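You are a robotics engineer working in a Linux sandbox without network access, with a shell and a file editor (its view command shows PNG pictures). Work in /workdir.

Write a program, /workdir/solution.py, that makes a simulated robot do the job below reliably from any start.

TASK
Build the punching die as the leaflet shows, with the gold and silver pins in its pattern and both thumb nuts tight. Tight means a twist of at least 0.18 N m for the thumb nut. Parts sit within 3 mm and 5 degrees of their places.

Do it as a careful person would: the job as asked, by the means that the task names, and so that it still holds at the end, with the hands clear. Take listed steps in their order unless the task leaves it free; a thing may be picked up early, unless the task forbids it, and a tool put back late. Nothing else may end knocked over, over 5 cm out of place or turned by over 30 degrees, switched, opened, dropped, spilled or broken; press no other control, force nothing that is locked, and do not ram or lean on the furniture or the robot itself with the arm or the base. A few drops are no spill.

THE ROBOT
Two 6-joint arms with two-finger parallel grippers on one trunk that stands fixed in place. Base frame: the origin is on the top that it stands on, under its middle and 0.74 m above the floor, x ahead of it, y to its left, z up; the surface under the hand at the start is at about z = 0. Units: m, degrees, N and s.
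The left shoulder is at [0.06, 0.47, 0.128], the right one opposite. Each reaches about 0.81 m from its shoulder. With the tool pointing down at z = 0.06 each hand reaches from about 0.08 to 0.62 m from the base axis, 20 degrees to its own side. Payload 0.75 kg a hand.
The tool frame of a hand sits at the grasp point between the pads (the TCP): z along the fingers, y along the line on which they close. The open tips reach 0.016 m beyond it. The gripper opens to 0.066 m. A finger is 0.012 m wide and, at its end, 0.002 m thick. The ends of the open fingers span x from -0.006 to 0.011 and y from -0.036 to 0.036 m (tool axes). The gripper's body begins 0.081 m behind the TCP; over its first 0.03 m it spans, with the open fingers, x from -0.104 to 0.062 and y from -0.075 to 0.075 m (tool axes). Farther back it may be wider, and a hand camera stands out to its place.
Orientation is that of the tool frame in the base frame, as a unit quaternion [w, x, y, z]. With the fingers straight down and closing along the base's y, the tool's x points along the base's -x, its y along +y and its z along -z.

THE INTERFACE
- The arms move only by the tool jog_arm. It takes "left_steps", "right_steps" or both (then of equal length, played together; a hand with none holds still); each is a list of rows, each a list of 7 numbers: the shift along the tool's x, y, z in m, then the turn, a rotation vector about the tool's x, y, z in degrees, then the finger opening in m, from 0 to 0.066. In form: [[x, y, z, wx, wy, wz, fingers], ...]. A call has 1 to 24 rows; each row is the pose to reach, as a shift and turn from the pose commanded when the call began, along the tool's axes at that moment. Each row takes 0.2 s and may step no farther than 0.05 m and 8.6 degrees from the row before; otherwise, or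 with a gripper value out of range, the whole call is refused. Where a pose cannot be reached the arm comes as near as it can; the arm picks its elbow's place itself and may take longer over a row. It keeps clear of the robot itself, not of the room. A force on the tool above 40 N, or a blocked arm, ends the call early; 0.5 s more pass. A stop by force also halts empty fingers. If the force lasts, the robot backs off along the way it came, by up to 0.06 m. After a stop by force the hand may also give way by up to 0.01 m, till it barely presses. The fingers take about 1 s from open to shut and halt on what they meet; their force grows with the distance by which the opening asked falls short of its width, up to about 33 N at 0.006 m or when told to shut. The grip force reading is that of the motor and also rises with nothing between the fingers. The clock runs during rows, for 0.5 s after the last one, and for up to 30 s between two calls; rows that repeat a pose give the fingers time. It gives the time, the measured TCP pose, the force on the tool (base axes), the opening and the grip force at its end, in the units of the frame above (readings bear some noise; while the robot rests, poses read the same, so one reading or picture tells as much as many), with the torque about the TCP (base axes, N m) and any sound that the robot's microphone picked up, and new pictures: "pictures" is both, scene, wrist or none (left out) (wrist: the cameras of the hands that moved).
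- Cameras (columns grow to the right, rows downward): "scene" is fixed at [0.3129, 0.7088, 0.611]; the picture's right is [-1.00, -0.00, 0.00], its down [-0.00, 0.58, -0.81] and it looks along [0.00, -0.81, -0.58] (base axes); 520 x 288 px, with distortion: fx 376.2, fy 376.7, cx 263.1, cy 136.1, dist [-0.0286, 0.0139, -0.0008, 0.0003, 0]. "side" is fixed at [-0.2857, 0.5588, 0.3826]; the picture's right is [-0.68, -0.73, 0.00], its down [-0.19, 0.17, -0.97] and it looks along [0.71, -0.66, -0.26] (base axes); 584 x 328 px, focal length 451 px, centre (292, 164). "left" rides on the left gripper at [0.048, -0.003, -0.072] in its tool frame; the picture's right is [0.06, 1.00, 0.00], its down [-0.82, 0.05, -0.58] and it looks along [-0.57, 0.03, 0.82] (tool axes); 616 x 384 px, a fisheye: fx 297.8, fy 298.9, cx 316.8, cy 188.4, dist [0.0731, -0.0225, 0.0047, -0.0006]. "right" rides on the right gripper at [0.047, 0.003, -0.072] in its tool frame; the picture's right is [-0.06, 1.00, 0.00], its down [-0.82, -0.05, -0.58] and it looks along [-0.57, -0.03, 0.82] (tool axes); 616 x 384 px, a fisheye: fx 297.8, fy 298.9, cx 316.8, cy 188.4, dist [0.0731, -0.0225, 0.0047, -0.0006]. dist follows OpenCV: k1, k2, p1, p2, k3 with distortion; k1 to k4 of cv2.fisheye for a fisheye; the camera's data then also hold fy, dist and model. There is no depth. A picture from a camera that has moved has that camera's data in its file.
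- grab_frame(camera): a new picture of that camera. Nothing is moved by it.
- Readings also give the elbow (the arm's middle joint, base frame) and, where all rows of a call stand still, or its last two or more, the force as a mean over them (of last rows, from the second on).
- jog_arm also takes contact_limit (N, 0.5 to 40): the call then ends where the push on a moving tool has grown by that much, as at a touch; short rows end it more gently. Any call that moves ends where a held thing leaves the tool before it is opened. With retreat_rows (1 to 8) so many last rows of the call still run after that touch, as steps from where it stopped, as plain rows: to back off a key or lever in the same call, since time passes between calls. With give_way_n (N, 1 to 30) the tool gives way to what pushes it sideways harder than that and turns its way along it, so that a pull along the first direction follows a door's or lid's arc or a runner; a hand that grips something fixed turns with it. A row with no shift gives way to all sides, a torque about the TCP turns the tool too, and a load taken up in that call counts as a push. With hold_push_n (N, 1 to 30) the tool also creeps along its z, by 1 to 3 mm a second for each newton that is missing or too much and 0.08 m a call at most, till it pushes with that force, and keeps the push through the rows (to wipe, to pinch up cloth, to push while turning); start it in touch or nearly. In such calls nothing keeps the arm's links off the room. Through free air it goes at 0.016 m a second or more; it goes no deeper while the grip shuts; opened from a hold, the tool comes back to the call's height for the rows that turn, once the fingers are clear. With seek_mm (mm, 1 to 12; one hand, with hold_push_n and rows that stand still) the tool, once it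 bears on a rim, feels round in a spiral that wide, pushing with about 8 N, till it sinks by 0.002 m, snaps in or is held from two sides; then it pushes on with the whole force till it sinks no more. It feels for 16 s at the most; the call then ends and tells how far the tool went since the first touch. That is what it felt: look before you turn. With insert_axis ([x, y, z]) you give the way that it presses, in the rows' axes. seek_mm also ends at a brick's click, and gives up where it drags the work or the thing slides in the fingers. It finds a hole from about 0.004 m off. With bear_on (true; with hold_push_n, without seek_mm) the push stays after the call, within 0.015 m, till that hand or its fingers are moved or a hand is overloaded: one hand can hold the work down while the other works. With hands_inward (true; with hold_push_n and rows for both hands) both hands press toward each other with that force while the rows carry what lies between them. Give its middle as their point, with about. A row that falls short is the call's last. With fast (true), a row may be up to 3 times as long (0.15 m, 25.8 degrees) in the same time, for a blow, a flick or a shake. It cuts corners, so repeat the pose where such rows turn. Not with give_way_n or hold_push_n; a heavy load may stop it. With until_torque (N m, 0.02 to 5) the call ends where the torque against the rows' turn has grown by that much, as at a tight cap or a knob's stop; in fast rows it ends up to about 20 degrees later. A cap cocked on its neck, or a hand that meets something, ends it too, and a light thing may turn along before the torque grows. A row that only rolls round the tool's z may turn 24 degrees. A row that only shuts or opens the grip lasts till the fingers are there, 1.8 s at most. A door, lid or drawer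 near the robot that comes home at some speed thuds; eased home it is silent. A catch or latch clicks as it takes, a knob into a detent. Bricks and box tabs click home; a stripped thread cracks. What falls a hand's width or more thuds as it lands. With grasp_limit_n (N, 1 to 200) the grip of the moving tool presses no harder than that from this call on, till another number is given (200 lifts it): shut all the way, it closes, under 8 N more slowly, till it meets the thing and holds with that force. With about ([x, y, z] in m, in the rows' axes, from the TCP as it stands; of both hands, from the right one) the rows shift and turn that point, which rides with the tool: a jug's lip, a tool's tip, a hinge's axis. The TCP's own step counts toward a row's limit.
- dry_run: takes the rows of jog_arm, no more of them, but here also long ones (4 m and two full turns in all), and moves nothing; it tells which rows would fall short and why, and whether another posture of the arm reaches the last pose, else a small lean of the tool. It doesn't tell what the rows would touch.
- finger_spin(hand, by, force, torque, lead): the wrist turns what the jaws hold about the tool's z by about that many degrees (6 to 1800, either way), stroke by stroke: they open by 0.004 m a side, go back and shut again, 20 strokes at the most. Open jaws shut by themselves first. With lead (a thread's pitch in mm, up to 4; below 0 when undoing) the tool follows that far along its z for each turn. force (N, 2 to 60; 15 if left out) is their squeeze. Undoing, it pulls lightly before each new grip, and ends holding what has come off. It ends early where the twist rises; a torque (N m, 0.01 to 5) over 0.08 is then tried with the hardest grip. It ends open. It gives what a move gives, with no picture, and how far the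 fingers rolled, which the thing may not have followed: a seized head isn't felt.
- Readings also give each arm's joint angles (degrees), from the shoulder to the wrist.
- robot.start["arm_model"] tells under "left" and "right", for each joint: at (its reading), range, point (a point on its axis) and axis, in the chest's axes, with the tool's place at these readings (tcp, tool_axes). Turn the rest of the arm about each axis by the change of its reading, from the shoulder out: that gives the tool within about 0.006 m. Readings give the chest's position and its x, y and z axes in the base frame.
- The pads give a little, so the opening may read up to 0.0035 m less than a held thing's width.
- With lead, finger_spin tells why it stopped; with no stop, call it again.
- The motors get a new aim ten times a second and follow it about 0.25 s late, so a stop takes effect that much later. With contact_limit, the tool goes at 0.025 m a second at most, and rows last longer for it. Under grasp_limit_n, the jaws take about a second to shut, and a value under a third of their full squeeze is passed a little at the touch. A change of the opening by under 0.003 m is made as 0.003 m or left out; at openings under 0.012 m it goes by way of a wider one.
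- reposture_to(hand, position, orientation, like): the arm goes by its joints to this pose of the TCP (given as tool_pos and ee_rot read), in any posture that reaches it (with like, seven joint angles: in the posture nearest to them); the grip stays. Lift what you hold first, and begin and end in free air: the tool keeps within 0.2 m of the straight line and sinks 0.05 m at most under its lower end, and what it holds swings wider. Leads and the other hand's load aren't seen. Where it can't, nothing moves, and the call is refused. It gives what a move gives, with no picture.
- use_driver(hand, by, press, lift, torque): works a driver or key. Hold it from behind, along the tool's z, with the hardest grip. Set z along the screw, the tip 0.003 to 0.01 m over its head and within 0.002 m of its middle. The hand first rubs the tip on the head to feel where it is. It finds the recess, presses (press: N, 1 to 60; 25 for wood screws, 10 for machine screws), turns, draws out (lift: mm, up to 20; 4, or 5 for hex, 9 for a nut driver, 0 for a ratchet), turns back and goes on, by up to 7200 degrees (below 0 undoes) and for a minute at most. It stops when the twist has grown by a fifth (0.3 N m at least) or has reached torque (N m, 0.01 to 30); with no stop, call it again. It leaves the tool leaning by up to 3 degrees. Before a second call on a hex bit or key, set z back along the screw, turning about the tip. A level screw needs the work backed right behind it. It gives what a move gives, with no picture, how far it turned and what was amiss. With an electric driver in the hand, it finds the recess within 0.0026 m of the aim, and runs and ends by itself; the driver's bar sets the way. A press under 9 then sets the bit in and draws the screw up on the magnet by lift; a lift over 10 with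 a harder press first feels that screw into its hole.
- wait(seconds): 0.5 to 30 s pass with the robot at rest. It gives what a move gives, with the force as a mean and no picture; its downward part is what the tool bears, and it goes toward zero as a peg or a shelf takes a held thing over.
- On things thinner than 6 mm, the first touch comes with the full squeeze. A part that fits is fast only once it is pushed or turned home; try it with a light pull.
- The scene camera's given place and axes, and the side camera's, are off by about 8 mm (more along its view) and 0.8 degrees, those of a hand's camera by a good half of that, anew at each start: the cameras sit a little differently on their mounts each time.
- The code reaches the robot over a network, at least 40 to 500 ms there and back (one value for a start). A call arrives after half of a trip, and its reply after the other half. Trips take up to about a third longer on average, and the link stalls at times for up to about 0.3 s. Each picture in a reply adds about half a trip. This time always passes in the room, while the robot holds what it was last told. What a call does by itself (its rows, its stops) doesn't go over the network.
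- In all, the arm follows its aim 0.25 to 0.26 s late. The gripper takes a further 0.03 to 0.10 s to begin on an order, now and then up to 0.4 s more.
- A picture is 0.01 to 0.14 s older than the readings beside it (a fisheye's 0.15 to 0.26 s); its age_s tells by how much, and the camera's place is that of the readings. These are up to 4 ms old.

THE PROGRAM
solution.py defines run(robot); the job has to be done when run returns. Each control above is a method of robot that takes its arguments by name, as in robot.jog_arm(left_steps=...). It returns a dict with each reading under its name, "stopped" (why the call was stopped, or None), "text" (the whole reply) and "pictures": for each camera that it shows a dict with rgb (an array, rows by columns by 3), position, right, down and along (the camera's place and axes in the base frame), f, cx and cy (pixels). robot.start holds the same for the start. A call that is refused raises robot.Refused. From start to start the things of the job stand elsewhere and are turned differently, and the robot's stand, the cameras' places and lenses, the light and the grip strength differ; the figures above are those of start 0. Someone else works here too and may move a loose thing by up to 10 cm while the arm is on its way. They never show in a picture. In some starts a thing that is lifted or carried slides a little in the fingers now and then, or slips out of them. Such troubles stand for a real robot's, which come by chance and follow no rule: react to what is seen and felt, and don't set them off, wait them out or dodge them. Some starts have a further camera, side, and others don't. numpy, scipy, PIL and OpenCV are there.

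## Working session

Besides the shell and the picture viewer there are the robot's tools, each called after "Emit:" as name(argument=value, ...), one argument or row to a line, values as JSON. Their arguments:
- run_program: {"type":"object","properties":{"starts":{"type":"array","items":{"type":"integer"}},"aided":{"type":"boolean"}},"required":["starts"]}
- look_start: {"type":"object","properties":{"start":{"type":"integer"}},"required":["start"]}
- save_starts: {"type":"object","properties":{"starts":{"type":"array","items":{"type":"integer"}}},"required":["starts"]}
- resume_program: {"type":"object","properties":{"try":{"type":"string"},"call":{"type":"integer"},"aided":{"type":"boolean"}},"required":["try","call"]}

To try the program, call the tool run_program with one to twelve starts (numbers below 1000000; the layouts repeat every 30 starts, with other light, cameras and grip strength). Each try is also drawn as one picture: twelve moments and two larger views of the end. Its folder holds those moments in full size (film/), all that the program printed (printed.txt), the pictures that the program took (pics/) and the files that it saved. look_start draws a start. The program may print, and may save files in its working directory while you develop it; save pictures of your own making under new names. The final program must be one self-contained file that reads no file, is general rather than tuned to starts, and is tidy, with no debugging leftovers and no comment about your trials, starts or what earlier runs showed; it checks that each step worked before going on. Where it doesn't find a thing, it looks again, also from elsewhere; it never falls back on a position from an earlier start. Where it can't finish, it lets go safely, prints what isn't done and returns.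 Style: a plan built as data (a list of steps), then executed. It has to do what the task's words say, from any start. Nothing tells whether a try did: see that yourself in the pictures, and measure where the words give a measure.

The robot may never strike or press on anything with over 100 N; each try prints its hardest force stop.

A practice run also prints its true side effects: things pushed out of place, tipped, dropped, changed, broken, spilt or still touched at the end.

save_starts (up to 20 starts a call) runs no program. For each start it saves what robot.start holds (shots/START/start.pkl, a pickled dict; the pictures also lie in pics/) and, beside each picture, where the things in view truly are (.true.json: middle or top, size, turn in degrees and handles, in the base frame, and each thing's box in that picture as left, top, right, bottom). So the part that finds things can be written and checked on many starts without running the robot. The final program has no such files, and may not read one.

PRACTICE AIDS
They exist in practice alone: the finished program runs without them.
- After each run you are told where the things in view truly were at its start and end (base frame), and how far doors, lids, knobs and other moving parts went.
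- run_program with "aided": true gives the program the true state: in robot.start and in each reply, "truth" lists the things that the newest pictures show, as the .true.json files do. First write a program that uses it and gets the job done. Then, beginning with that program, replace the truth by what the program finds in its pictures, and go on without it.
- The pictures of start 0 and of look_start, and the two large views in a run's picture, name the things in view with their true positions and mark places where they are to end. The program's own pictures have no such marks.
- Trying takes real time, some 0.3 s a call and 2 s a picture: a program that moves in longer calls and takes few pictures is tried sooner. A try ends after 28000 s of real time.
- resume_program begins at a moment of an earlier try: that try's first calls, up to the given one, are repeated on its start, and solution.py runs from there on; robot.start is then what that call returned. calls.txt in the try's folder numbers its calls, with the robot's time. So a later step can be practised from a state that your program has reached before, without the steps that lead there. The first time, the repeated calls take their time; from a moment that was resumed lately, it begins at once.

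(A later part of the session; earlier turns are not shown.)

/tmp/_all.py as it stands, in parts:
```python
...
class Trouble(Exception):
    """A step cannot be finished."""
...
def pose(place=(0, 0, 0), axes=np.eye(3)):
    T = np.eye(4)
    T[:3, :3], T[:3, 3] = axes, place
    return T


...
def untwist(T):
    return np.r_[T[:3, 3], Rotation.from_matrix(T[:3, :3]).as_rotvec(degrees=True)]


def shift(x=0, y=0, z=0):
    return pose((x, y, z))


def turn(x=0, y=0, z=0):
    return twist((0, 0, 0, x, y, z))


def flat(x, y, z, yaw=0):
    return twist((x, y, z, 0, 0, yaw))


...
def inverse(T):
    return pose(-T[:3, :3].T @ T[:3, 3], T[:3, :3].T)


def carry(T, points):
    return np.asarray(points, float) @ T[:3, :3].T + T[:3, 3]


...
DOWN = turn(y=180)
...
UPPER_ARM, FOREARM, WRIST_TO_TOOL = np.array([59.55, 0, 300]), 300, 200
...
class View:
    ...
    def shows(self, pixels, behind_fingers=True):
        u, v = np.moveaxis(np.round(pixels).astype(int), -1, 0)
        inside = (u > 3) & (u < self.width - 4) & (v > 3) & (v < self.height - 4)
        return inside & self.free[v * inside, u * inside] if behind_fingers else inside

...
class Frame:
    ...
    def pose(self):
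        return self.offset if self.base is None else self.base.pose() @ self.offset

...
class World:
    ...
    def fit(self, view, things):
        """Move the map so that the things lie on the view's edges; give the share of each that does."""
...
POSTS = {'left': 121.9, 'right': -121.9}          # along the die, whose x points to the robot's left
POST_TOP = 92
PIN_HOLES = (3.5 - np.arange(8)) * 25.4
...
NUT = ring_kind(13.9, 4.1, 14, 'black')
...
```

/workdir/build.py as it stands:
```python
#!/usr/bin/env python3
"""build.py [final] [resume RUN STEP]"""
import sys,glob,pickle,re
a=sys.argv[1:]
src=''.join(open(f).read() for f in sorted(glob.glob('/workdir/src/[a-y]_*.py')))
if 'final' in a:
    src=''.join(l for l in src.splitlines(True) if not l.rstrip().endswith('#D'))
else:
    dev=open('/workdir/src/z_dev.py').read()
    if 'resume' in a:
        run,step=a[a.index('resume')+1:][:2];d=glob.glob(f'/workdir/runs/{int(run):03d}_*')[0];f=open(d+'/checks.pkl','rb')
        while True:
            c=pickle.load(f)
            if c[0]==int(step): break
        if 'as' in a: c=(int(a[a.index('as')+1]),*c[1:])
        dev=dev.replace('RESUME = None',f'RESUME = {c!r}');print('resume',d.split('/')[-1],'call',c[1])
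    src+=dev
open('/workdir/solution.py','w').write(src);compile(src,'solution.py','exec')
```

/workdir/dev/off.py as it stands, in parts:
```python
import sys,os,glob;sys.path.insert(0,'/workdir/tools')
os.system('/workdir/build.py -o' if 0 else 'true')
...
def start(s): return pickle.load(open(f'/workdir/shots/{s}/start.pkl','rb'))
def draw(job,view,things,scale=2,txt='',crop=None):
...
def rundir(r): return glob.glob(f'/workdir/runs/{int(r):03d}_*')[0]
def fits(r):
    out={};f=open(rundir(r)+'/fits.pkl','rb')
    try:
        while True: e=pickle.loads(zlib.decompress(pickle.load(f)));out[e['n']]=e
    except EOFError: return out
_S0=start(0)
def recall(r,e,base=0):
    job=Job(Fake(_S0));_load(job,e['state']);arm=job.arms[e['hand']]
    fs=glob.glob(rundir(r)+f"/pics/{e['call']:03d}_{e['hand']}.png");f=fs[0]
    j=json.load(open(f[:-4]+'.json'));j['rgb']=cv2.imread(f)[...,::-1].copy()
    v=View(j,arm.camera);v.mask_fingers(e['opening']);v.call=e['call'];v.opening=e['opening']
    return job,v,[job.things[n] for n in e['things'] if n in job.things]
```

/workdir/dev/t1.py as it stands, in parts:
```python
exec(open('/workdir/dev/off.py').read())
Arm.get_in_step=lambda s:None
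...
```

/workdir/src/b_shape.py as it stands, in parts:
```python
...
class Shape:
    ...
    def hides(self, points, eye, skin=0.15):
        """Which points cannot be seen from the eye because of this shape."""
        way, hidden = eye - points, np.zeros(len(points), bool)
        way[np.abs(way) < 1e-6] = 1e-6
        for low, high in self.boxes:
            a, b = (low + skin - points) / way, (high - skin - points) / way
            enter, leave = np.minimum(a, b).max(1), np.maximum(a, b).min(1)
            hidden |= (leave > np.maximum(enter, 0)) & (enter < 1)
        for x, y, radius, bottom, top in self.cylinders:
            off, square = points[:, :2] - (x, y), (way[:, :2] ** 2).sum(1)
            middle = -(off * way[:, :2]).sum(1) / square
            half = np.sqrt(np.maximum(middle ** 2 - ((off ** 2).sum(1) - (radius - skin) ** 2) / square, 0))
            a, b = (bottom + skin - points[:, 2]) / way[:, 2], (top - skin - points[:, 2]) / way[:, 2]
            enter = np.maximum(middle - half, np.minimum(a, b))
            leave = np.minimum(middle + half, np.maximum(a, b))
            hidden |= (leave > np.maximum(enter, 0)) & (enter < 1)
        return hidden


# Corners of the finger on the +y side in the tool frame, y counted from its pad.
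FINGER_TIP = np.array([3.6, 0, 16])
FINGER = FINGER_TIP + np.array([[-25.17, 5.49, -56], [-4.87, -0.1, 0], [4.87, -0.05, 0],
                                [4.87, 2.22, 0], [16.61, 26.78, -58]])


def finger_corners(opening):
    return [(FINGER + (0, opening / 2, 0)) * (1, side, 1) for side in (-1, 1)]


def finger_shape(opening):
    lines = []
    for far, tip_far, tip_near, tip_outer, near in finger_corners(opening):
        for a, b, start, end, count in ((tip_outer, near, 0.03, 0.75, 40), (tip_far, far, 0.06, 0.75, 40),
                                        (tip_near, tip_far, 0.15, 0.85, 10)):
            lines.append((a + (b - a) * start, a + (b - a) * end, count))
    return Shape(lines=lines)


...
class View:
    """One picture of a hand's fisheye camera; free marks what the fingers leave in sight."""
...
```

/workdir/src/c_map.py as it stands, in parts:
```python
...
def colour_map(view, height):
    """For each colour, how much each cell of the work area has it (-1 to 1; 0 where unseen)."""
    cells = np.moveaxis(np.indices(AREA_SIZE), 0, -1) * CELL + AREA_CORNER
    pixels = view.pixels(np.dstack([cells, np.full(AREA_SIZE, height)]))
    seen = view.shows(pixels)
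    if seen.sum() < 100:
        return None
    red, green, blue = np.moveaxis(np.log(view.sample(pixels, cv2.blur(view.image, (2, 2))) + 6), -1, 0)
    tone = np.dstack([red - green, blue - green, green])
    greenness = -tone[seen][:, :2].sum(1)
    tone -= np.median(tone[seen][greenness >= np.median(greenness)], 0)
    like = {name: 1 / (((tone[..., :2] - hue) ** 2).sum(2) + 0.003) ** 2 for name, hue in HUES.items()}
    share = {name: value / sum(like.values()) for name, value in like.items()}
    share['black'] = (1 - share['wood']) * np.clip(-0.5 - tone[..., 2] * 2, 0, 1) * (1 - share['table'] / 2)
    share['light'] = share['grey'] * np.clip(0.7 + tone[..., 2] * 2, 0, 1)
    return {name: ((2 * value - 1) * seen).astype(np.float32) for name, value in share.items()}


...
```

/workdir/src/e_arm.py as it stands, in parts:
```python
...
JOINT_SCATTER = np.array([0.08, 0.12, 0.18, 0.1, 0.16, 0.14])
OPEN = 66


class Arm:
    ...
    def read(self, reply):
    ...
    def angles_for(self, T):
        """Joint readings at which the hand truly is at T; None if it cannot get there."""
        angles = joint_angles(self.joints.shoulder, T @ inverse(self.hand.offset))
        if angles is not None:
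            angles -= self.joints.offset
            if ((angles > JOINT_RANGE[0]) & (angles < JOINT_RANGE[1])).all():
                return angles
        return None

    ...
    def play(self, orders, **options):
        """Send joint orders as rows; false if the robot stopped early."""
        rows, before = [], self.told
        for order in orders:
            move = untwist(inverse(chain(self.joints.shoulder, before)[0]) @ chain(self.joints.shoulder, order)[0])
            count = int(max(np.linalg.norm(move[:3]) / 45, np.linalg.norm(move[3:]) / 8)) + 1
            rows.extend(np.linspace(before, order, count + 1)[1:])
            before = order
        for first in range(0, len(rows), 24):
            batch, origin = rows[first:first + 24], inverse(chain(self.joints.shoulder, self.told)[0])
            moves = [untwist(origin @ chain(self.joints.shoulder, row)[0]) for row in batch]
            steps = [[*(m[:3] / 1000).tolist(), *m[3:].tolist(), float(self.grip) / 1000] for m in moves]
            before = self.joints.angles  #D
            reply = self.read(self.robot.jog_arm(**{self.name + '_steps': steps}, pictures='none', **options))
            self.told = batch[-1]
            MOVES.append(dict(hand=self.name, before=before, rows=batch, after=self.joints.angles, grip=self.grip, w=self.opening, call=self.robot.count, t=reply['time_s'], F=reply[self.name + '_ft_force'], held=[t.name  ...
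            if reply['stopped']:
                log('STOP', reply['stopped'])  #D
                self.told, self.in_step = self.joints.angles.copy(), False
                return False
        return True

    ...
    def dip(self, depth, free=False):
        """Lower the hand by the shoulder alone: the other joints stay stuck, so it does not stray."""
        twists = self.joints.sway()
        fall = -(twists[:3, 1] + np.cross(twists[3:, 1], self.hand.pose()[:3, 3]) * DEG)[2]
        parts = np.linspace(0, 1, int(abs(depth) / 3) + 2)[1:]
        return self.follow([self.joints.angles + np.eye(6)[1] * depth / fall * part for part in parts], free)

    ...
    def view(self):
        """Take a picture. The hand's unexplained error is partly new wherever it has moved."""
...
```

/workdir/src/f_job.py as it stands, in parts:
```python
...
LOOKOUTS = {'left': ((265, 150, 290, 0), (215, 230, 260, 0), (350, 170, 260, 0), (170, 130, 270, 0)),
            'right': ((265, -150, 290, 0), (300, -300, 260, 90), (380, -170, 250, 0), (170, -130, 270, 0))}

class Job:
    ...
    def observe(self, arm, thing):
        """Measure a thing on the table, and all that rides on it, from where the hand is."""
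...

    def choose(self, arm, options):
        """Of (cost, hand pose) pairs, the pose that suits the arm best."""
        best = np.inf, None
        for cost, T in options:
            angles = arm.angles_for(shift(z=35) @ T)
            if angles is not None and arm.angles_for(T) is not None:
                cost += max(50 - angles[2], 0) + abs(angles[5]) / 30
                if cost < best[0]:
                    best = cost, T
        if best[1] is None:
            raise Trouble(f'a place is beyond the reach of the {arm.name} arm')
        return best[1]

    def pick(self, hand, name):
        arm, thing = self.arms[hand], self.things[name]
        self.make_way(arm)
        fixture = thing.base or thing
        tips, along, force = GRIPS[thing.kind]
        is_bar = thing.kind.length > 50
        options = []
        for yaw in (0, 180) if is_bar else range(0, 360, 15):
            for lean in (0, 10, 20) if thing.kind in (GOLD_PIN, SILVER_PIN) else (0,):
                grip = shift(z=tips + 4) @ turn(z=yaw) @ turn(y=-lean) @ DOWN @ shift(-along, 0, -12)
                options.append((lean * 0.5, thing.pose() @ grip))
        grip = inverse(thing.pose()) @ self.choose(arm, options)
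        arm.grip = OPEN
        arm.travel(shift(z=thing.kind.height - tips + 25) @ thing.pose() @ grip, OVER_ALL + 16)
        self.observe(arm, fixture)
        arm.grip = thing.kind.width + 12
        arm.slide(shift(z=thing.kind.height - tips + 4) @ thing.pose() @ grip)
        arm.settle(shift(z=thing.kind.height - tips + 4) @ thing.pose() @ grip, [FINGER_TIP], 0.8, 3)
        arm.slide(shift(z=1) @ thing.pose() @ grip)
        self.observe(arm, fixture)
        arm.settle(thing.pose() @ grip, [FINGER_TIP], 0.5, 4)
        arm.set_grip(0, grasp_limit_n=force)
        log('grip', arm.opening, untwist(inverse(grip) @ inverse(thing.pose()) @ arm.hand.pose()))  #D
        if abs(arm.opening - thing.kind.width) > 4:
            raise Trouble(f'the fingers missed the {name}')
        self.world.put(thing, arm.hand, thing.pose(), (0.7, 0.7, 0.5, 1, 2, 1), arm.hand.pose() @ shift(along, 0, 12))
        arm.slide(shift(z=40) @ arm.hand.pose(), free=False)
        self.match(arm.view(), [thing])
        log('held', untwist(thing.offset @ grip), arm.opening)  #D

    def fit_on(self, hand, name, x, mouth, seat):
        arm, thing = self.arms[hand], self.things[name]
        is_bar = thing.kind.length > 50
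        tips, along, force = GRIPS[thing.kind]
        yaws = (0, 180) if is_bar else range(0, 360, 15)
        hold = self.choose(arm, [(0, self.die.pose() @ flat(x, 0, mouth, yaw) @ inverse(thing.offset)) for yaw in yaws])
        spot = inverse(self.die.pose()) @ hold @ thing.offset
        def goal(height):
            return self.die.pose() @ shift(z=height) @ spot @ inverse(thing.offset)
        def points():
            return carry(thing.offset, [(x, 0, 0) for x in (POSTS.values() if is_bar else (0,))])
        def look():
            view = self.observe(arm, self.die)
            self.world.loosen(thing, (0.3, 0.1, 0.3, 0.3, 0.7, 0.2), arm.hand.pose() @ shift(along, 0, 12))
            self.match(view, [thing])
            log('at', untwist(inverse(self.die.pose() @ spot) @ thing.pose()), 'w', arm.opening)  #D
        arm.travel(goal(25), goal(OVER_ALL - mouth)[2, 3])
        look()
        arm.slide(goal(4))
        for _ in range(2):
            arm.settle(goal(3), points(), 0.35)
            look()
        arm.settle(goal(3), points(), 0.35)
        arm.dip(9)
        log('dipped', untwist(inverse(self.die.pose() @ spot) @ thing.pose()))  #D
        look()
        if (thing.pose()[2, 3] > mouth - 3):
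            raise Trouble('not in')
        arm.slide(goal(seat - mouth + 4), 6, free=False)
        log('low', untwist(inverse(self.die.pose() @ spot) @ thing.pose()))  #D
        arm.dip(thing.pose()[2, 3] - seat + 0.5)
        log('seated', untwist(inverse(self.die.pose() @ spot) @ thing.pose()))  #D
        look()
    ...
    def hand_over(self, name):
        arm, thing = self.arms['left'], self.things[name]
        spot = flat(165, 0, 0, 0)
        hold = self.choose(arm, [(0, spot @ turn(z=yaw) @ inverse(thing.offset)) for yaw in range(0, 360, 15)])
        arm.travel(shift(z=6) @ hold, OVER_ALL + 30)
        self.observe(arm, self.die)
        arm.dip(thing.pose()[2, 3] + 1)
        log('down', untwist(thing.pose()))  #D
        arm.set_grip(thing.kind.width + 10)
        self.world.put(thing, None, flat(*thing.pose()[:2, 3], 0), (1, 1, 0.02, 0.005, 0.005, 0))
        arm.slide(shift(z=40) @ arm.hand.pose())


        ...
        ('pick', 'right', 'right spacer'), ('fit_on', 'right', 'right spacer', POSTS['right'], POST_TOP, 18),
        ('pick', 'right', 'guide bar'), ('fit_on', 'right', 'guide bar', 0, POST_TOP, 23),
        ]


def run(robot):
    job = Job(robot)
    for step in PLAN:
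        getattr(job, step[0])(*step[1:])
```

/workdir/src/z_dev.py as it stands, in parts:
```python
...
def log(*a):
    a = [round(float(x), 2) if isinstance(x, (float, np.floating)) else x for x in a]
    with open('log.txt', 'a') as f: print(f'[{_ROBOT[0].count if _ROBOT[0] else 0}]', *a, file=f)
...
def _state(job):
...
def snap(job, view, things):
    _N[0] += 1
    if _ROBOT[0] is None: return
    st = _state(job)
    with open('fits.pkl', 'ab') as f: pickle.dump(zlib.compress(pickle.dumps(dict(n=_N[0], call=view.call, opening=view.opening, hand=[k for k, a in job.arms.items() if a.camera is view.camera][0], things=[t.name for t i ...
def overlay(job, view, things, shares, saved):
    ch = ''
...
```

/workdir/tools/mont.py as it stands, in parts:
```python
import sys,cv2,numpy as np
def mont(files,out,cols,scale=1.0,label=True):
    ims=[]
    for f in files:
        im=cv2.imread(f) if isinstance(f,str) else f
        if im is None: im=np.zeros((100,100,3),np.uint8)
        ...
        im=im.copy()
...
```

```bash
cd /workdir && cat > tools/ed.py <<'E'
def sub(f,*pairs):
    p='/workdir/src/'+f;s=open(p).read()
    for a,b in zip(pairs[::2],pairs[1::2]):
        assert s.count(a)==1,(s.count(a),a)
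        s=s.replace(a,b)
    open(p,'w').write(s)
E
python3 - <<'E'
import sys;sys.path.insert(0,'/workdir/tools')
from ed import sub
sub('b_shape.py','''        return hidden

''','''        return hidden

    def distance(self, points):
        """How far the nearest of the points is from this shape; below zero inside it."""
        gaps = [np.maximum(low - points, points - high) for low, high in self.boxes]
        gaps += [np.c_[np.hypot(*(points[:, :2] - (x, y)).T) - radius,
                       np.maximum(bottom - points[:, 2], points[:, 2] - top)]
                 for x, y, radius, bottom, top in self.cylinders]
        return min((np.linalg.norm(np.maximum(g, 0), axis=1) + np.minimum(g.max(1), 0)).min() for g in gaps)

''','''def finger_shape(opening):''','''def gripper_points(opening):
    """Points over the fingers, the camera and the underside of the gripper, in the tool frame."""
    up, a, b, side = (v.ravel() for v in np.meshgrid((0, 6, 14, 24, 36, 50, 62, 76, 90), (0, 0.5, 1),
                                                     (0, 0.33, 0.67, 1), (-1, 1)))
    thickness = np.interp(up, (0, 55, 62), (2.2, 26, 42))
    fingers = np.c_[-4.9 - 0.36 * up + a * (9.8 + 0.56 * up), side * (opening / 2 + b * thickness), -up]
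    camera = [(x, y, -84) for x in (30, 44, 58) for y in (-21, -7, 7, 21)]
    body = [(x, y, -97) for x in np.linspace(-108, 58, 12) for y in np.linspace(-75, 75, 11)]
    return np.vstack([fingers, camera, body]) + FINGER_TIP


def finger_shape(opening):''')
sub('e_arm.py','''        if angles is not None:
            angles -= self.joints.offset
''','''        if angles is not None and np.hypot(*carry(T, [(0, 0, 0), (0, 0, -WRIST_TO_TOOL)]).T[:2]).min() > MAST:
            angles -= self.joints.offset
''','''OPEN = 66
''','''OPEN = 66
MAST = 186                     # the robot lets no hand nearer than this to its own axis
''',"if reply['stopped']:","if reply['stopped'] or 'out of reach' in reply['text']:")
sub('z_dev.py',"""    st = _state(job)
""","""    st = _state(job)
    if not os.path.exists(f'v{view.call}.png'): cv2.imwrite(f'v{view.call}.png', view.image[..., ::-1].astype(np.uint8))
""")
sub('f_job.py','''    def choose(self, arm, options):
        """Of (cost, hand pose) pairs, the pose that suits the arm best."""
        best = np.inf, None
        for cost, T in options:
            angles = arm.angles_for(shift(z=35) @ T)
            if angles is not None and arm.angles_for(T) is not None:
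                cost += max(50 - angles[2], 0) + abs(angles[5]) / 30
                if cost < best[0]:
                    best = cost, T
        if best[1] is None:
            raise Trouble(f'a place is beyond the reach of the {arm.name} arm')
        return best[1]
''','''    def room(self, points, but):
        """Distance from points to the nearest thing, other than those left out."""
        return min(thing.shape.distance(carry(inverse(thing.pose()), points))
                   for thing in self.world.things if thing.known and thing not in but)

    def choose(self, arm, options, opening, but, rise):
        """Of (cost, hand pose) pairs, the pose with the easiest reach and enough room for the gripper."""
        best, points = (np.inf, None), gripper_points(opening)
        for cost, T in options:
            angles = arm.angles_for(shift(z=rise) @ T)
            if angles is not None and arm.angles_for(T) is not None:
                cost += max(50 - angles[2], 0) + abs(angles[5]) / 30
                if cost < best[0]:
                    cost += 3 * max(10 - self.room(carry(T, points), but), 0)
                    best = min(best, (cost, T), key=lambda pair: pair[0])
        if best[1] is None:
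            raise Trouble(f'a place is beyond the reach of the {arm.name} arm')
        log('choose', best[0], arm.angles_for(best[1]), 'room', self.room(carry(best[1], points), but))  #D
        return best[1]
''',"self.choose(arm, options)","self.choose(arm, options, thing.kind.width + 12, (thing, fixture), 40)",
'''        hold = self.choose(arm, [(0, self.die.pose() @ flat(x, 0, mouth, yaw) @ inverse(thing.offset)) for yaw in yaws])
        spot = inverse(self.die.pose()) @ hold @ thing.offset
''','''        hold = self.choose(arm, [(0, self.die.pose() @ flat(x, 0, seat, yaw) @ inverse(thing.offset)) for yaw in yaws],
                           thing.kind.width + 10, [thing], mouth - seat + 25)
        spot = shift(z=mouth - seat) @ inverse(self.die.pose()) @ hold @ thing.offset
''','''        spot = flat(165, 0, 0, 0)
        hold = self.choose(arm, [(0, spot @ turn(z=yaw) @ inverse(thing.offset)) for yaw in range(0, 360, 15)])
''','''        spots = [shift(x, y) for x in range(195, 400, 10) for y in range(-90, 100, 15)]
        spots = [T for T in spots if all(a.angles_for(shift(z=90) @ T @ DOWN) is not None for a in self.arms.values())]
        spot = max(spots, key=lambda T: min(self.room(carry(T, [(0, 0, 5)]), [thing]), 45) - abs(T[1, 3]) / 20 - T[0, 3] / 50)
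        hold = self.choose(arm, [(0, spot @ turn(z=yaw) @ inverse(thing.offset)) for yaw in range(0, 360, 15)],
                           thing.kind.width + 10, [thing], 50)
''','''        arm.dip(9)
''','''        if thing.kind is NUT:
            arm.dip(7)
            look()
            for _ in range(5):
                reply = arm.read(arm.robot.finger_spin(hand=hand, by=1080, force=15, torque=0.25, lead=1.25))
                arm.told, arm.in_step, arm.grip = arm.joints.angles.copy(), False, arm.opening
                log('spun', untwist(inverse(self.die.pose() @ spot) @ thing.pose()), arm.opening, arm.joints.angles)  #D
                self.observe(arm, self.die)
            raise Trouble('nut')
        arm.dip(9)
''','''        ('pick', 'right', 'guide bar'), ('fit_on', 'right', 'guide bar', 0, POST_TOP, 23),
''','''        ('pick', 'right', 'guide bar'), ('fit_on', 'right', 'guide bar', 0, POST_TOP, 23),
        ('pick', 'left', 'left buffer'), ('fit_on', 'left', 'left buffer', POSTS['left'], POST_TOP, 37),
        ('pick', 'left', 'right buffer'), ('hand_over', 'right buffer'),
        ('pick', 'right', 'right buffer'), ('fit_on', 'right', 'right buffer', POSTS['right'], POST_TOP, 37),
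        ('pick', 'right', 'pin carrier'), ('fit_on', 'right', 'pin carrier', 0, POST_TOP, 57),
        *(step for hand, pin, hole, seat in (('left', 2, 1, 24), ('left', 3, 3, 24), ('right', 5, 6, 24), ('right', 6, 8, 24),
                                             ('right', 7, 5, 28), ('right', 8, 7, 28), ('left', 1, 2, 28), ('left', 4, 4, 28))
          for step in (('pick', hand, f'pin {pin}'), ('fit_on', hand, f'pin {pin}', PIN_HOLES[hole - 1], 65, seat))),
        ('pick', 'right', 'pressure bar'), ('fit_on', 'right', 'pressure bar', 0, POST_TOP, 75),
        ('pick', 'left', 'left nut'), ('fit_on', 'left', 'left nut', POSTS['left'], POST_TOP, 83),
''')
s=open('/workdir/dev/off.py').read()
a=s.index('    fs=glob.glob(rundir(r)+f"/pics');b=s.index("    v=View(j,arm.camera)")
s=s[:a]+"    j=dict(_S0['pictures'][e['hand']]);j['rgb']=cv2.imread(rundir(r)+f\"/v{e['call']}.png\")[...,::-1].copy()\n"+s[b:]
s+='''
def show(r,ns,out='/workdir/v/m1.png',cols=3,scale=0.85,crop=None,refit=True):
    F=fits(r);ims=[]
    for n in ns:
        job,v,th=recall(r,F[n]);sh=job.world.fit(v,th) if refit else [0]
        ims.append(draw(job,v,th,scale,f'#{n} c{v.call} {th[0].name} {sh[0]:.2f}',crop))
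    mont(ims,out,cols)
'''
open('/workdir/dev/off.py','w').write(s)
E
python3 - <<'E'
import pickle
print({(tuple(p['dist']),p['f'],p['fy'],p['cx'],p['cy']) for s in range(30) for k,p in pickle.load(open(f'/workdir/shots/{s}/start.pkl','rb'))['pictures'].items() if k in('left','right')})
E
./build.py
```

```text
{((np.float64(0.0731), np.float64(-0.0225), np.float64(0.0047), np.float64(-0.0006)), 297.8, 298.9, 316.8, 188.4)}
```

Emit:
run_program(
  starts=[10],
)

```text
start 10: the program ran to its end; ended at 37 s after 17 calls; force stops 0; side effects: none; picture: runs/013_start10/film.png
truly, at the start (base frame, m): guide bar middle [0.268, -0.259, 0.019], turned -6.0 degrees; pin carrier middle [0.257, -0.366, 0.016], turned -6.0 degrees; pressure bar middle [0.263, -0.314, 0.016], turned -6.0 degrees; long punch pin middle [0.453, 0.07, 0.032], turned -105.0 degrees; short punch pin middle [0.462, 0.105, 0.03], turned -105.0 degrees; long punch pin middle [0.444, 0.035, 0.032], turned -105.0 degrees; short punch pin middle [0.435, 0.0, 0.03], turned -105.0 degrees; short punch pin middle [0.407, -0.104, 0.03], turned -105.0 degrees; long punch pin middle [0.425, -0.035, 0.032], turned -105.0 degrees; short punch pin middle [0.398, -0.139, 0.03], turned -105.0 degrees; long punch pin middle [0.416, -0.069, 0.032], turned -105.0 degrees; brass spacer middle [0.281, 0.241, 0.021], turned -90.0 degrees; urethane buffer middle [0.341, 0.241, 0.02], turned -90.0 degrees; brass spacer middle [0.281, 0.181, 0.021], turned -90.0 degrees; urethane buffer middle [0.341, 0.181, 0.02], turned -90.0 degrees; thumb nut middle [0.401, 0.241, 0.017], turned 90.0 degrees
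truly, at the end (base frame, m): guide bar middle [0.268, -0.259, 0.019], turned -6.0 degrees; pin carrier middle [0.257, -0.366, 0.016], turned -6.0 degrees; pressure bar middle [0.263, -0.314, 0.016], turned -6.0 degrees; long punch pin middle [0.453, 0.07, 0.032], turned -105.0 degrees; short punch pin middle [0.462, 0.105, 0.03], turned -105.0 degrees; long punch pin middle [0.444, 0.035, 0.032], turned -105.0 degrees; short punch pin middle [0.435, 0.0, 0.03], turned -105.0 degrees; short punch pin middle [0.407, -0.104, 0.03], turned -105.0 degrees; long punch pin middle [0.425, -0.035, 0.032], turned -105.0 degrees; short punch pin middle [0.398, -0.139, 0.03], turned -105.0 degrees; long punch pin middle [0.416, -0.069, 0.032], turned -105.0 degrees; brass spacer middle [0.281, 0.241, 0.021], turned -90.0 degrees; urethane buffer middle [0.341, 0.241, 0.02], turned -90.0 degrees; brass spacer middle [0.281, 0.181, 0.021], turned -90.0 degrees; urethane buffer middle [0.341, 0.181, 0.02], turned -90.0 degrees; thumb nut middle [0.401, 0.241, 0.017], turned 90.0 degrees
failed at 4 ('find', 'right', 'pin carrier', 1) Trouble('the pin carrier is nowhere to be seen')
```

```bash
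cd /workdir; grep -v "settle\|  step" runs/013*/log.txt | cut -c1-170 | tail -n +58 | head -150
```

```text
(no output)
```

```bash
cd /workdir; cut -c1-170 runs/013*/log.txt | head -30; python3 - <<'E'
exec(open('/workdir/dev/off.py').read())
show(13,[5,6,7,8],cols=2,scale=1.3)
E
```

```text
[0] STEP 0 ('wake', 'left') t 0.0 real 0.0
[2]  fit#1 fingers:0.99 prior 2.0 n 180
[2] STEP 1 ('wake', 'right') t 1.9 real 2.53
[4]  fit#2 fingers:0.98 prior 2.2 n 180
[4] STEP 2 ('find', 'right', 'die') t 4.3 real 4.82
[7]  fit#3 die:0.93 prior 1.0 n 622
[7] STEP 3 ('find', 'right', 'guide bar', 1) t 10.8 real 10.28
[9]  fit#4 guide bar:0.98 prior 0.5 n 384
[9] STEP 4 ('find', 'right', 'pin carrier', 1) t 17.9 real 15.78
[11]  fit#5 pin carrier:0.51 prior 0.9 n 391
[11]  fit#6 pin carrier:0.60 prior 0.2 n 235
[11]  fit#7 pin carrier:0.56 prior 2.3 n 261
[13]  fit#8 pin carrier:0.00 prior 2.3 n 261
[13]  fit#9 pin carrier:0.00 prior 2.3 n 261
[15]  fit#10 pin carrier:0.45 prior 2.3 n 391
[15]  fit#11 pin carrier:0.47 prior 3.6 n 391
[15]  fit#12 pin carrier:0.41 prior 4.7 n 391
[17]  fit#13 pin carrier:0.41 prior 3.0 n 382
[17]  fit#14 pin carrier:0.46 prior 3.9 n 369
[17]  fit#15 pin carrier:0.29 prior 1.9 n 254
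[17] Traceback (most recent call last):
  File "solution.py", line 1088, in run
    getattr(job, step[0])(*step[1:])
    ~~~~~~~~~~~~~~~~~~~~~^^^^^^^^^^^
  File "solution.py", line 856, in find
    raise Trouble(f'the {name} is nowhere to be seen')
<run_path>.Trouble: the pin carrier is nowhere to be seen
```

View /workdir/v/m1.png

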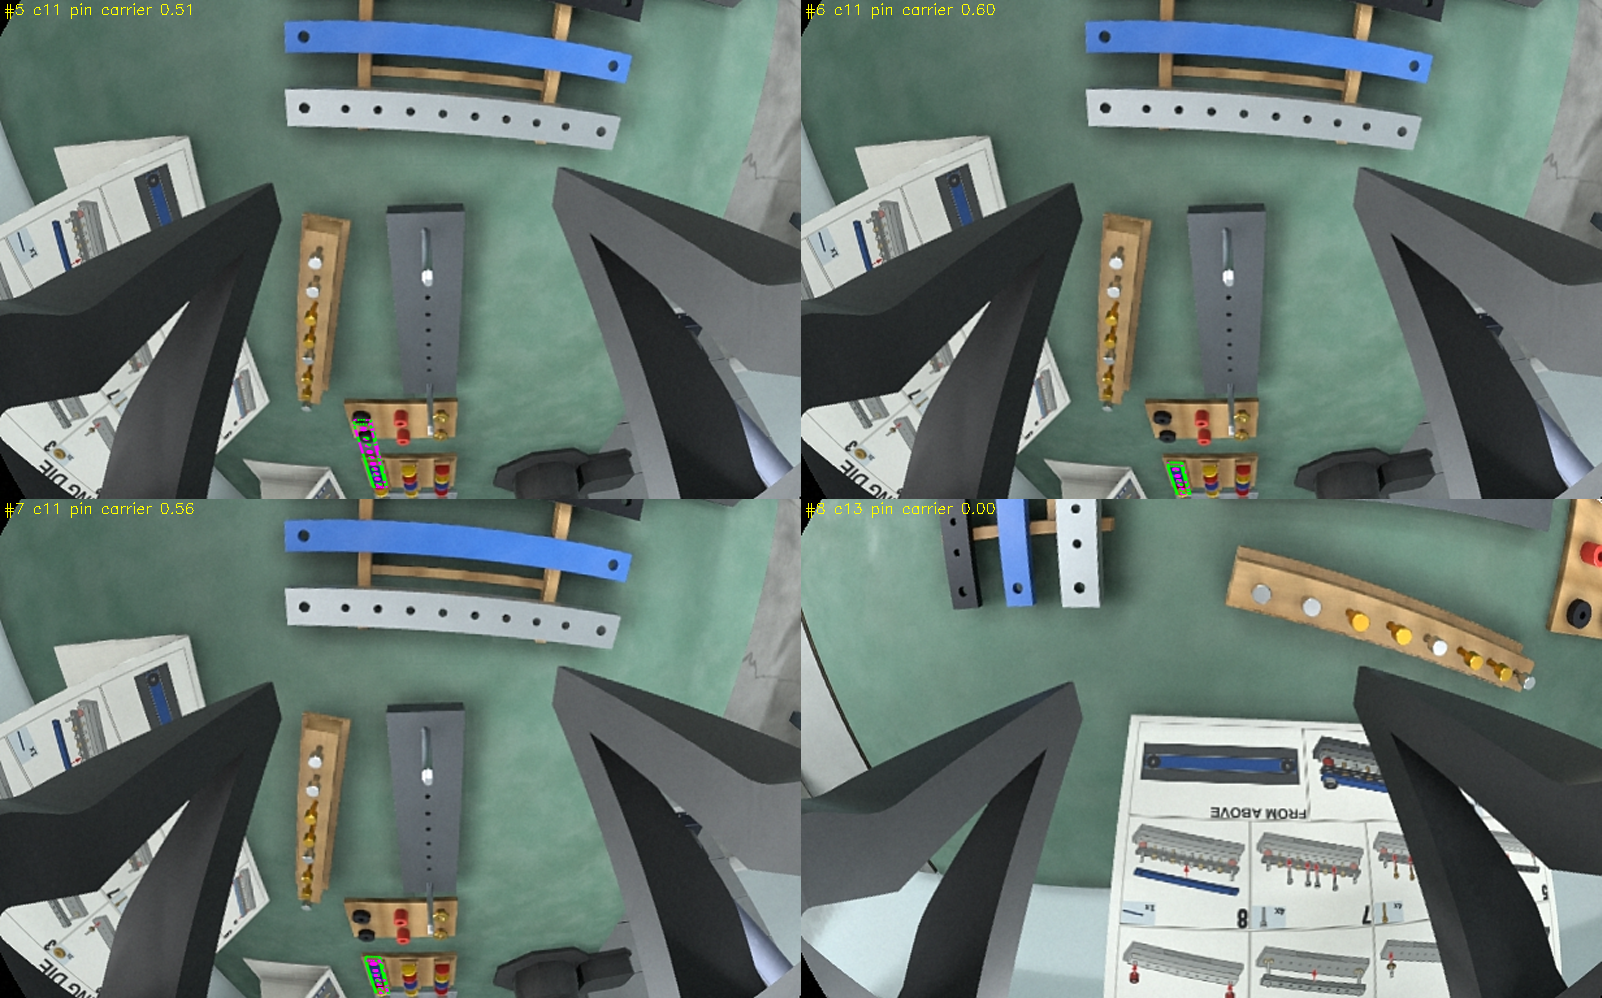

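```bash
cd /workdir && python3 - <<'E'
import sys;sys.path.insert(0,'/workdir/tools')
from ed import sub
sub('c_map.py',"    seen = view.shows(pixels)\n","    eye = view.camera.pose()[:3, 3]\n    seen = view.shows(pixels) & (np.linalg.norm(cells - eye[:2], axis=2) < 1.1 * eye[2])\n")
sub('f_job.py',"(300, -300, 260, 90)","(330, -365, 290, 90)")
E
./build.py
```

```text
(no output)
```

Emit:
run_program(
  starts=[10],
)

```text
start 10: the program ran to its end; ended at 516 s after 297 calls; force stops 0; side effects: die pin0 is still touched; picture: runs/014_start10/film.png
truly, at the start (base frame, m): guide bar middle [0.268, -0.259, 0.019], turned -6.0 degrees; pin carrier middle [0.257, -0.366, 0.016], turned -6.0 degrees; pressure bar middle [0.263, -0.314, 0.016], turned -6.0 degrees; long punch pin middle [0.453, 0.07, 0.032], turned -105.0 degrees; short punch pin middle [0.462, 0.105, 0.03], turned -105.0 degrees; long punch pin middle [0.444, 0.035, 0.032], turned -105.0 degrees; short punch pin middle [0.435, 0.0, 0.03], turned -105.0 degrees; short punch pin middle [0.407, -0.104, 0.03], turned -105.0 degrees; long punch pin middle [0.425, -0.035, 0.032], turned -105.0 degrees; short punch pin middle [0.398, -0.139, 0.03], turned -105.0 degrees; long punch pin middle [0.416, -0.069, 0.032], turned -105.0 degrees; brass spacer middle [0.281, 0.241, 0.021], turned -90.0 degrees; urethane buffer middle [0.341, 0.241, 0.02], turned -90.0 degrees; brass spacer middle [0.281, 0.181, 0.021], turned -90.0 degrees; urethane buffer middle [0.341, 0.181, 0.02], turned -90.0 degrees; thumb nut middle [0.401, 0.241, 0.017], turned 90.0 degrees
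truly, at the end (base frame, m): guide bar middle [0.298, -0.024, 0.03], turned 90.0 degrees; pin carrier middle [0.297, -0.025, 0.061], turned 90.0 degrees; pressure bar middle [0.263, -0.314, 0.016], turned -6.0 degrees; long punch pin middle [0.298, 0.063, 0.09], turned -120.0 degrees; short punch pin middle [0.462, 0.105, 0.03], turned -105.0 degrees; long punch pin middle [0.443, 0.035, 0.032], turned -105.0 degrees; short punch pin middle [0.434, 0.0, 0.03], turned -105.0 degrees; short punch pin middle [0.407, -0.104, 0.03], turned -105.0 degrees; long punch pin middle [0.425, -0.034, 0.032], turned -105.0 degrees; short punch pin middle [0.398, -0.139, 0.03], turned -105.0 degrees; long punch pin middle [0.416, -0.069, 0.032], turned -105.0 degrees; urethane buffer middle [0.297, 0.098, 0.047], turned -103.0 degrees; brass spacer middle [0.297, -0.147, 0.021], turned -121.0 degrees; urethane buffer middle [0.297, -0.147, 0.047], turned -134.0 degrees; thumb nut middle [0.401, 0.241, 0.017], turned 90.0 degrees; thumb nut middle [0.401, 0.181, 0.017], turned 90.0 degrees
failed at 26 ('fit_on', 'left', 'pin 2', np.float64(88.89999999999999), 65, 24) Trouble('not in')
```

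```bash
cd /workdir; grep -v "settle\|  step" runs/014*/log.txt | cut -c1-150 | awk '/STEP 12/{p=1} p' | head -150
```

```text
[60] STEP 12 ('hand_over', 'right spacer') t 112.0 real 95.04
[60] choose 0.0 [-74.05  34.88  79.43  -1.21  63.98   0.02] room 31.84
[63]  fit#33 die:0.62 prior 1.0 n 94
[64] down [193.86   0.89  -0.05   0.44   0.42 -15.69]
[66] STEP 13 ('pick', 'right', 'right spacer') t 125.0 real 105.11
[68] choose 0.04 [73.98 34.87 79.65  0.45 64.39 -1.12] room 12.37
[71]  fit#34 right spacer:0.81 prior 1.7 n 78
[77]  fit#35 right spacer:0.73 prior 0.6 n 78
[79] grip 23.1 [ 0.02  0.05 -0.33  0.14  0.31  0.2 ]
[81]  fit#36 right spacer:0.66 prior 0.6 n 79
[81] held [-0.14 -0.08  0.18  0.14 -0.83 -0.19] 23.1
[81] STEP 14 ('fit_on', 'right', 'right spacer', -121.9, 92, 18) t 155.2 real 124.98
[81] choose 27.45 [ 54.13  18.5  103.58   0.52  57.83  -6.35] room 0.92
[83]  fit#37 die:0.91 prior 2.0 n 221
[83]  fit#38 right spacer:0.75 prior 0.5 n 79
[83] at [ 0.23  2.11 23.57  0.47 -0.17  1.56] w 23.1
[90]  fit#39 die:0.85 prior 0.3 n 165
[90]  fit#40 right spacer:0.71 prior 0.3 n 79
[90] at [ 0.06  0.26  3.51  0.13  0.1  -0.3 ] w 23.1
[91]  fit#41 die:0.85 prior 0.2 n 165
[91]  fit#42 right spacer:0.72 prior 0.2 n 78
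[91] at [ 0.06  0.42  3.54  0.32 -0.06 -0.31] w 23.1
[100] dipped [ 0.19 -0.18 -5.   -0.64  0.77 -0.05]
[101]  fit#43 die:0.91 prior 0.9 n 164
[101]  fit#44 right spacer:0.76 prior 0.2 n 78
[101] at [ 0.31 -0.29 -5.17 -0.8   0.88 -0.06] w 23.1
[102] low [  0.46   0.33 -70.81   0.09   0.    -0.15]
[103] seated [  0.43   0.25 -72.79  -0.15   0.09  -0.15]
[104]  fit#45 die:0.94 prior 0.7 n 165
[104]  fit#46 right spacer:0.66 prior 1.3 n 68
[104] at [ -0.05  -0.2  -72.9    0.16   0.03  -0.14] w 23.1
[107]  fit#47 die:0.89 right spacer:0.70 prior 1.4 n 327
[107] STEP 15 ('pick', 'right', 'guide bar') t 196.2 real 170.66
[107] choose 1.72 [ 44.81   1.41 129.15   0.3   48.67  51.57] room 16.36
[109]  fit#48 guide bar:0.98 prior 1.2 n 200
[113]  fit#49 guide bar:0.96 prior 1.0 n 203
[116] grip 29.6 [-0.22  0.47 -0.16 -0.13  0.03  0.07]
[118]  fit#50 guide bar:0.95 prior 0.7 n 205
[118] held [ 0.15 -0.02  0.03  0.02 -0.07 -0.07] 29.6
[118] STEP 16 ('fit_on', 'right', 'guide bar', 0, 92, 23) t 215.0 real 186.07
[118] choose 6.81 [ 62.39  35.15  73.63   0.28  70.53 -26.69] room 8.03
[121]  fit#51 die:0.94 prior 0.6 n 32
[121]  fit#52 guide bar:0.96 prior 0.2 n 205
[121] at [-0.78  0.33 20.17  0.26  0.73  0.07] w 29.6
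[131]  fit#53 die:0.94 prior 0.2 n 31
[131]  fit#54 guide bar:0.96 prior 0.2 n 205
[131] at [ 0.14  0.04  3.55  0.09  0.04 -0.03] w 29.6
[132]  fit#55 die:0.94 prior 0.5 n 31
[132]  fit#56 guide bar:0.96 prior 0.1 n 205
[132] at [ 0.15 -0.09  3.48  0.13  0.1  -0.04] w 29.6
[133] dipped [-0.82 -0.12 -8.3   0.63  1.23  0.04]
[134]  fit#57 die:0.94 prior 4.0 n 67
[134]  fit#58 guide bar:0.96 prior 0.4 n 205
[134] at [-2.94 -0.94 -4.89  0.52  0.98 -0.09] w 29.6
[135] low [ -2.44  -1.26 -65.08  -0.12   0.5   -0.11]
[136] seated [ -2.44  -1.26 -65.08  -0.12   0.5   -0.11]
[137]  fit#59 die:0.69 prior 3.9 n 78
[137]  fit#60 guide bar:0.97 prior 0.6 n 197
[137] at [ -2.03  -0.24 -67.44  -0.17   0.25  -0.23] w 29.6
[140]  fit#61 die:0.95 guide bar:0.98 prior 3.0 n 377
[140] STEP 17 ('pick', 'left', 'left buffer') t 251.8 real 223.88
[142] choose 0.1 [-39.59  11.07 114.84  -1.1   52.31   3.06] room 25.27
[144]  fit#62 tray:0.74 left buffer:0.91 right buffer:0.80 left nut:0.81 right nut:0.83 prior 1.6 n 418
[147]  fit#63 tray:0.70 left buffer:0.93 left nut:0.61 right nut:0.83 prior 1.4 n 266
[148] grip 19.7 [-0.01  0.63 -0.47 -0.13  0.1   0.08]
[150]  fit#64 left buffer:0.94 prior 1.4 n 93
[150] held [ 0.04  0.07  0.62  0.08 -1.63 -0.09] 19.7
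[150] STEP 18 ('fit_on', 'left', 'left buffer', 121.9, 92, 37) t 273.2 real 239.3
[150] choose 2.02 [-57.84  23.    90.24  -1.27  66.72   0.36] room 9.33
[152]  fit#65 die:0.95 guide bar:0.60 prior 2.1 n 246
[152]  fit#66 left buffer:0.88 prior 0.4 n 93
[152] at [-0.66 -1.12 24.13 -0.4  -0.43 -0.01] w 19.7
[162]  fit#67 die:0.91 guide bar:0.60 prior 0.8 n 199
[162]  fit#68 left buffer:0.88 prior 0.3 n 93
[162] at [ 0.48 -0.65  3.4   0.21 -0.75 -0.11] w 19.7
[168]  fit#69 die:0.90 guide bar:0.63 prior 0.5 n 196
[168]  fit#70 left buffer:0.88 prior 0.2 n 93
[168] at [-0.11 -0.25  3.66  0.57 -0.25  0.05] w 19.7
[169] dipped [-0.15 -0.2  -4.5   1.21  0.42 -0.02]
[170]  fit#71 die:0.93 guide bar:0.63 prior 0.6 n 177
[170]  fit#72 left buffer:0.90 prior 0.6 n 93
[170] at [-0.14 -0.02 -5.1   0.97  0.16 -0.02] w 19.7
[171] low [  0.15  -0.19 -51.06  -0.14  -0.21  -0.05]
[172] seated [ -0.28  -0.17 -53.91   0.06   0.09   0.05]
[173]  fit#73 die:0.90 guide bar:0.79 prior 0.8 n 183
[173]  fit#74 left buffer:0.82 prior 0.5 n 83
[173] at [ -0.01   0.17 -54.35  -0.13  -0.11   0.02] w 19.7
[176]  fit#75 die:0.95 guide bar:0.74 left buffer:0.82 prior 2.2 n 328
[176] STEP 19 ('pick', 'left', 'right buffer') t 311.6 real 280.22
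[176] choose 0.1 [-45.93  17.4  105.01  -1.29  55.67  -3.1 ] room 25.7
[178]  fit#76 tray:0.97 right buffer:0.85 left nut:0.83 right nut:0.72 prior 1.2 n 332
[182]  fit#77 tray:0.97 right buffer:0.92 left nut:0.83 prior 1.2 n 231
[183] grip 19.7 [ 0.42 -0.1   0.48  0.06  0.14  0.17]
[185]  fit#78 right buffer:0.93 prior 1.5 n 93
[185] held [-0.74  0.03 -0.31 -0.18 -1.94 -0.17] 19.7
[185] STEP 20 ('hand_over', 'right buffer') t 326.3 real 292.29
[185] choose 0.01 [-73.69  34.95  77.53  -1.56  67.78  -0.13] room 34.68
[188]  fit#79 die:0.63 guide bar:0.92 right spacer:0.38 prior 0.8 n 97
[189] down [195.16   1.15  -0.21   0.23   0.22 -30.34]
[191] STEP 21 ('pick', 'right', 'right buffer') t 339.8 real 305.0
[193] choose 0.0 [73.73 33.77 79.64  0.28 65.67 -0.12] room 16.68
[196]  fit#80 right buffer:0.90 prior 0.7 n 93
[202]  fit#81 right buffer:0.83 prior 0.6 n 93
[204] grip 19.9 [-0.55 -0.48  2.06 -0.05  0.07 -0.02]
[206]  fit#82 right buffer:0.86 prior 1.9 n 93
[206] held [-0.16 -0.08 -2.11 -0.01 -1.5   0.02] 19.9
[206] STEP 22 ('fit_on', 'right', 'right buffer', -121.9, 92, 37) t 369.7 real 325.96
[206] choose 10.2 [ 54.11  16.18 101.7    0.1   62.61  -5.02] room 6.66
[208]  fit#83 die:0.92 guide bar:0.92 prior 1.1 n 220
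[208]  fit#84 right buffer:0.93 prior 0.5 n 93
[208] at [ 2.12 -1.63 24.05  0.27 -0.01  0.05] w 19.9
[213]  fit#85 die:0.97 guide bar:0.67 prior 1.1 n 185
[213]  fit#86 right buffer:0.94 prior 0.4 n 93
[213] at [-0.18  0.32  2.96  0.45  0.36 -0.14] w 19.9
[222]  fit#87 die:0.96 guide bar:0.83 prior 1.0 n 184
[222]  fit#88 right buffer:0.92 prior 0.2 n 93
[222] at [ 0.07 -0.27  3.53  0.39  0.21 -0.03] w 19.9
[223] dipped [-0.05 -0.28 -4.5  -0.42  0.54 -0.03]
[224]  fit#89 die:0.97 guide bar:0.77 prior 0.8 n 165
[224]  fit#90 right buffer:0.91 prior 0.1 n 93
[224] at [ 0.1  -0.15 -4.69 -0.49  0.61 -0.03] w 19.9
[225] low [  0.08  -0.03 -50.6    0.    -0.03   0.02]
[226] seated [  0.05   0.42 -52.79  -0.16  -0.03   0.02]
[227]  fit#91 die:0.91 guide bar:0.88 prior 1.2 n 182
[227]  fit#92 right buffer:0.90 prior 0.2 n 83
[227] at [ -0.15  -0.09 -53.29  -0.11  -0.11   0.03] w 19.9
[230]  fit#93 die:0.95 guide bar:0.88 right buffer:0.79 prior 1.4 n 338
[230] STEP 23 ('pick', 'right', 'pin carrier') t 406.6 real 366.66
[230] choose 1.14 [ 27.53 -10.87 143.93   0.28  46.04  34.31] room 15.29
[232]  fit#94 pin carrier:0.97 prior 0.8 n 207
[235]  fit#95 pin carrier:0.96 prior 0.8 n 202
[236] grip 25.4 [-0.17 -0.08 -1.2  -0.06 -0.26  0.13]
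[238]  fit#96 pin carrier:0.90 prior 0.5 n 204
[238] held [-0.1  -0.05  1.12  0.01  0.23 -0.11] 25.4
[238] STEP 24 ('fit_on', 'right', 'pin carrier', 0, 92, 57) t 421.9 real 378.88
[238] choose 0.89 [ 62.34  33.14  70.64   0.4   75.31 -26.73] room 22.07
[240]  fit#97 die:0.66 prior 1.5 n 61
[240]  fit#98 pin carrier:0.88 prior 0.4 n 203
[240] at [-1.05 -1.75 18.64  0.17  0.53 -0.15] w 25.4
[250]  fit#99 die:0.79 prior 4.7 n 60
[250]  fit#100 pin carrier:0.87 prior 0.3 n 204
[250] at [-0.78  3.21  2.87  0.06 -0.02  0.1 ] w 25.4
[255]  fit#101 die:0.92 prior 1.3 n 59
[255]  fit#102 pin carrier:0.85 prior 0.3 n 204
[255] at [ 0.47  0.1   2.42 -0.71 -0.19  0.07] w 25.4
[260] dipped [-0.83  0.81 -9.04 -0.05  1.1   0.07]
[261]  fit#103 die:0.92 prior 0.7 n 81
[261]  fit#104 pin carrier:0.73 prior 0.2 n 198
[261] at [-0.73  0.46 -9.33  0.06  1.17  0.05] w 25.4
[262] low [ -0.7    0.47 -35.03   0.31   0.28   0.09]
```

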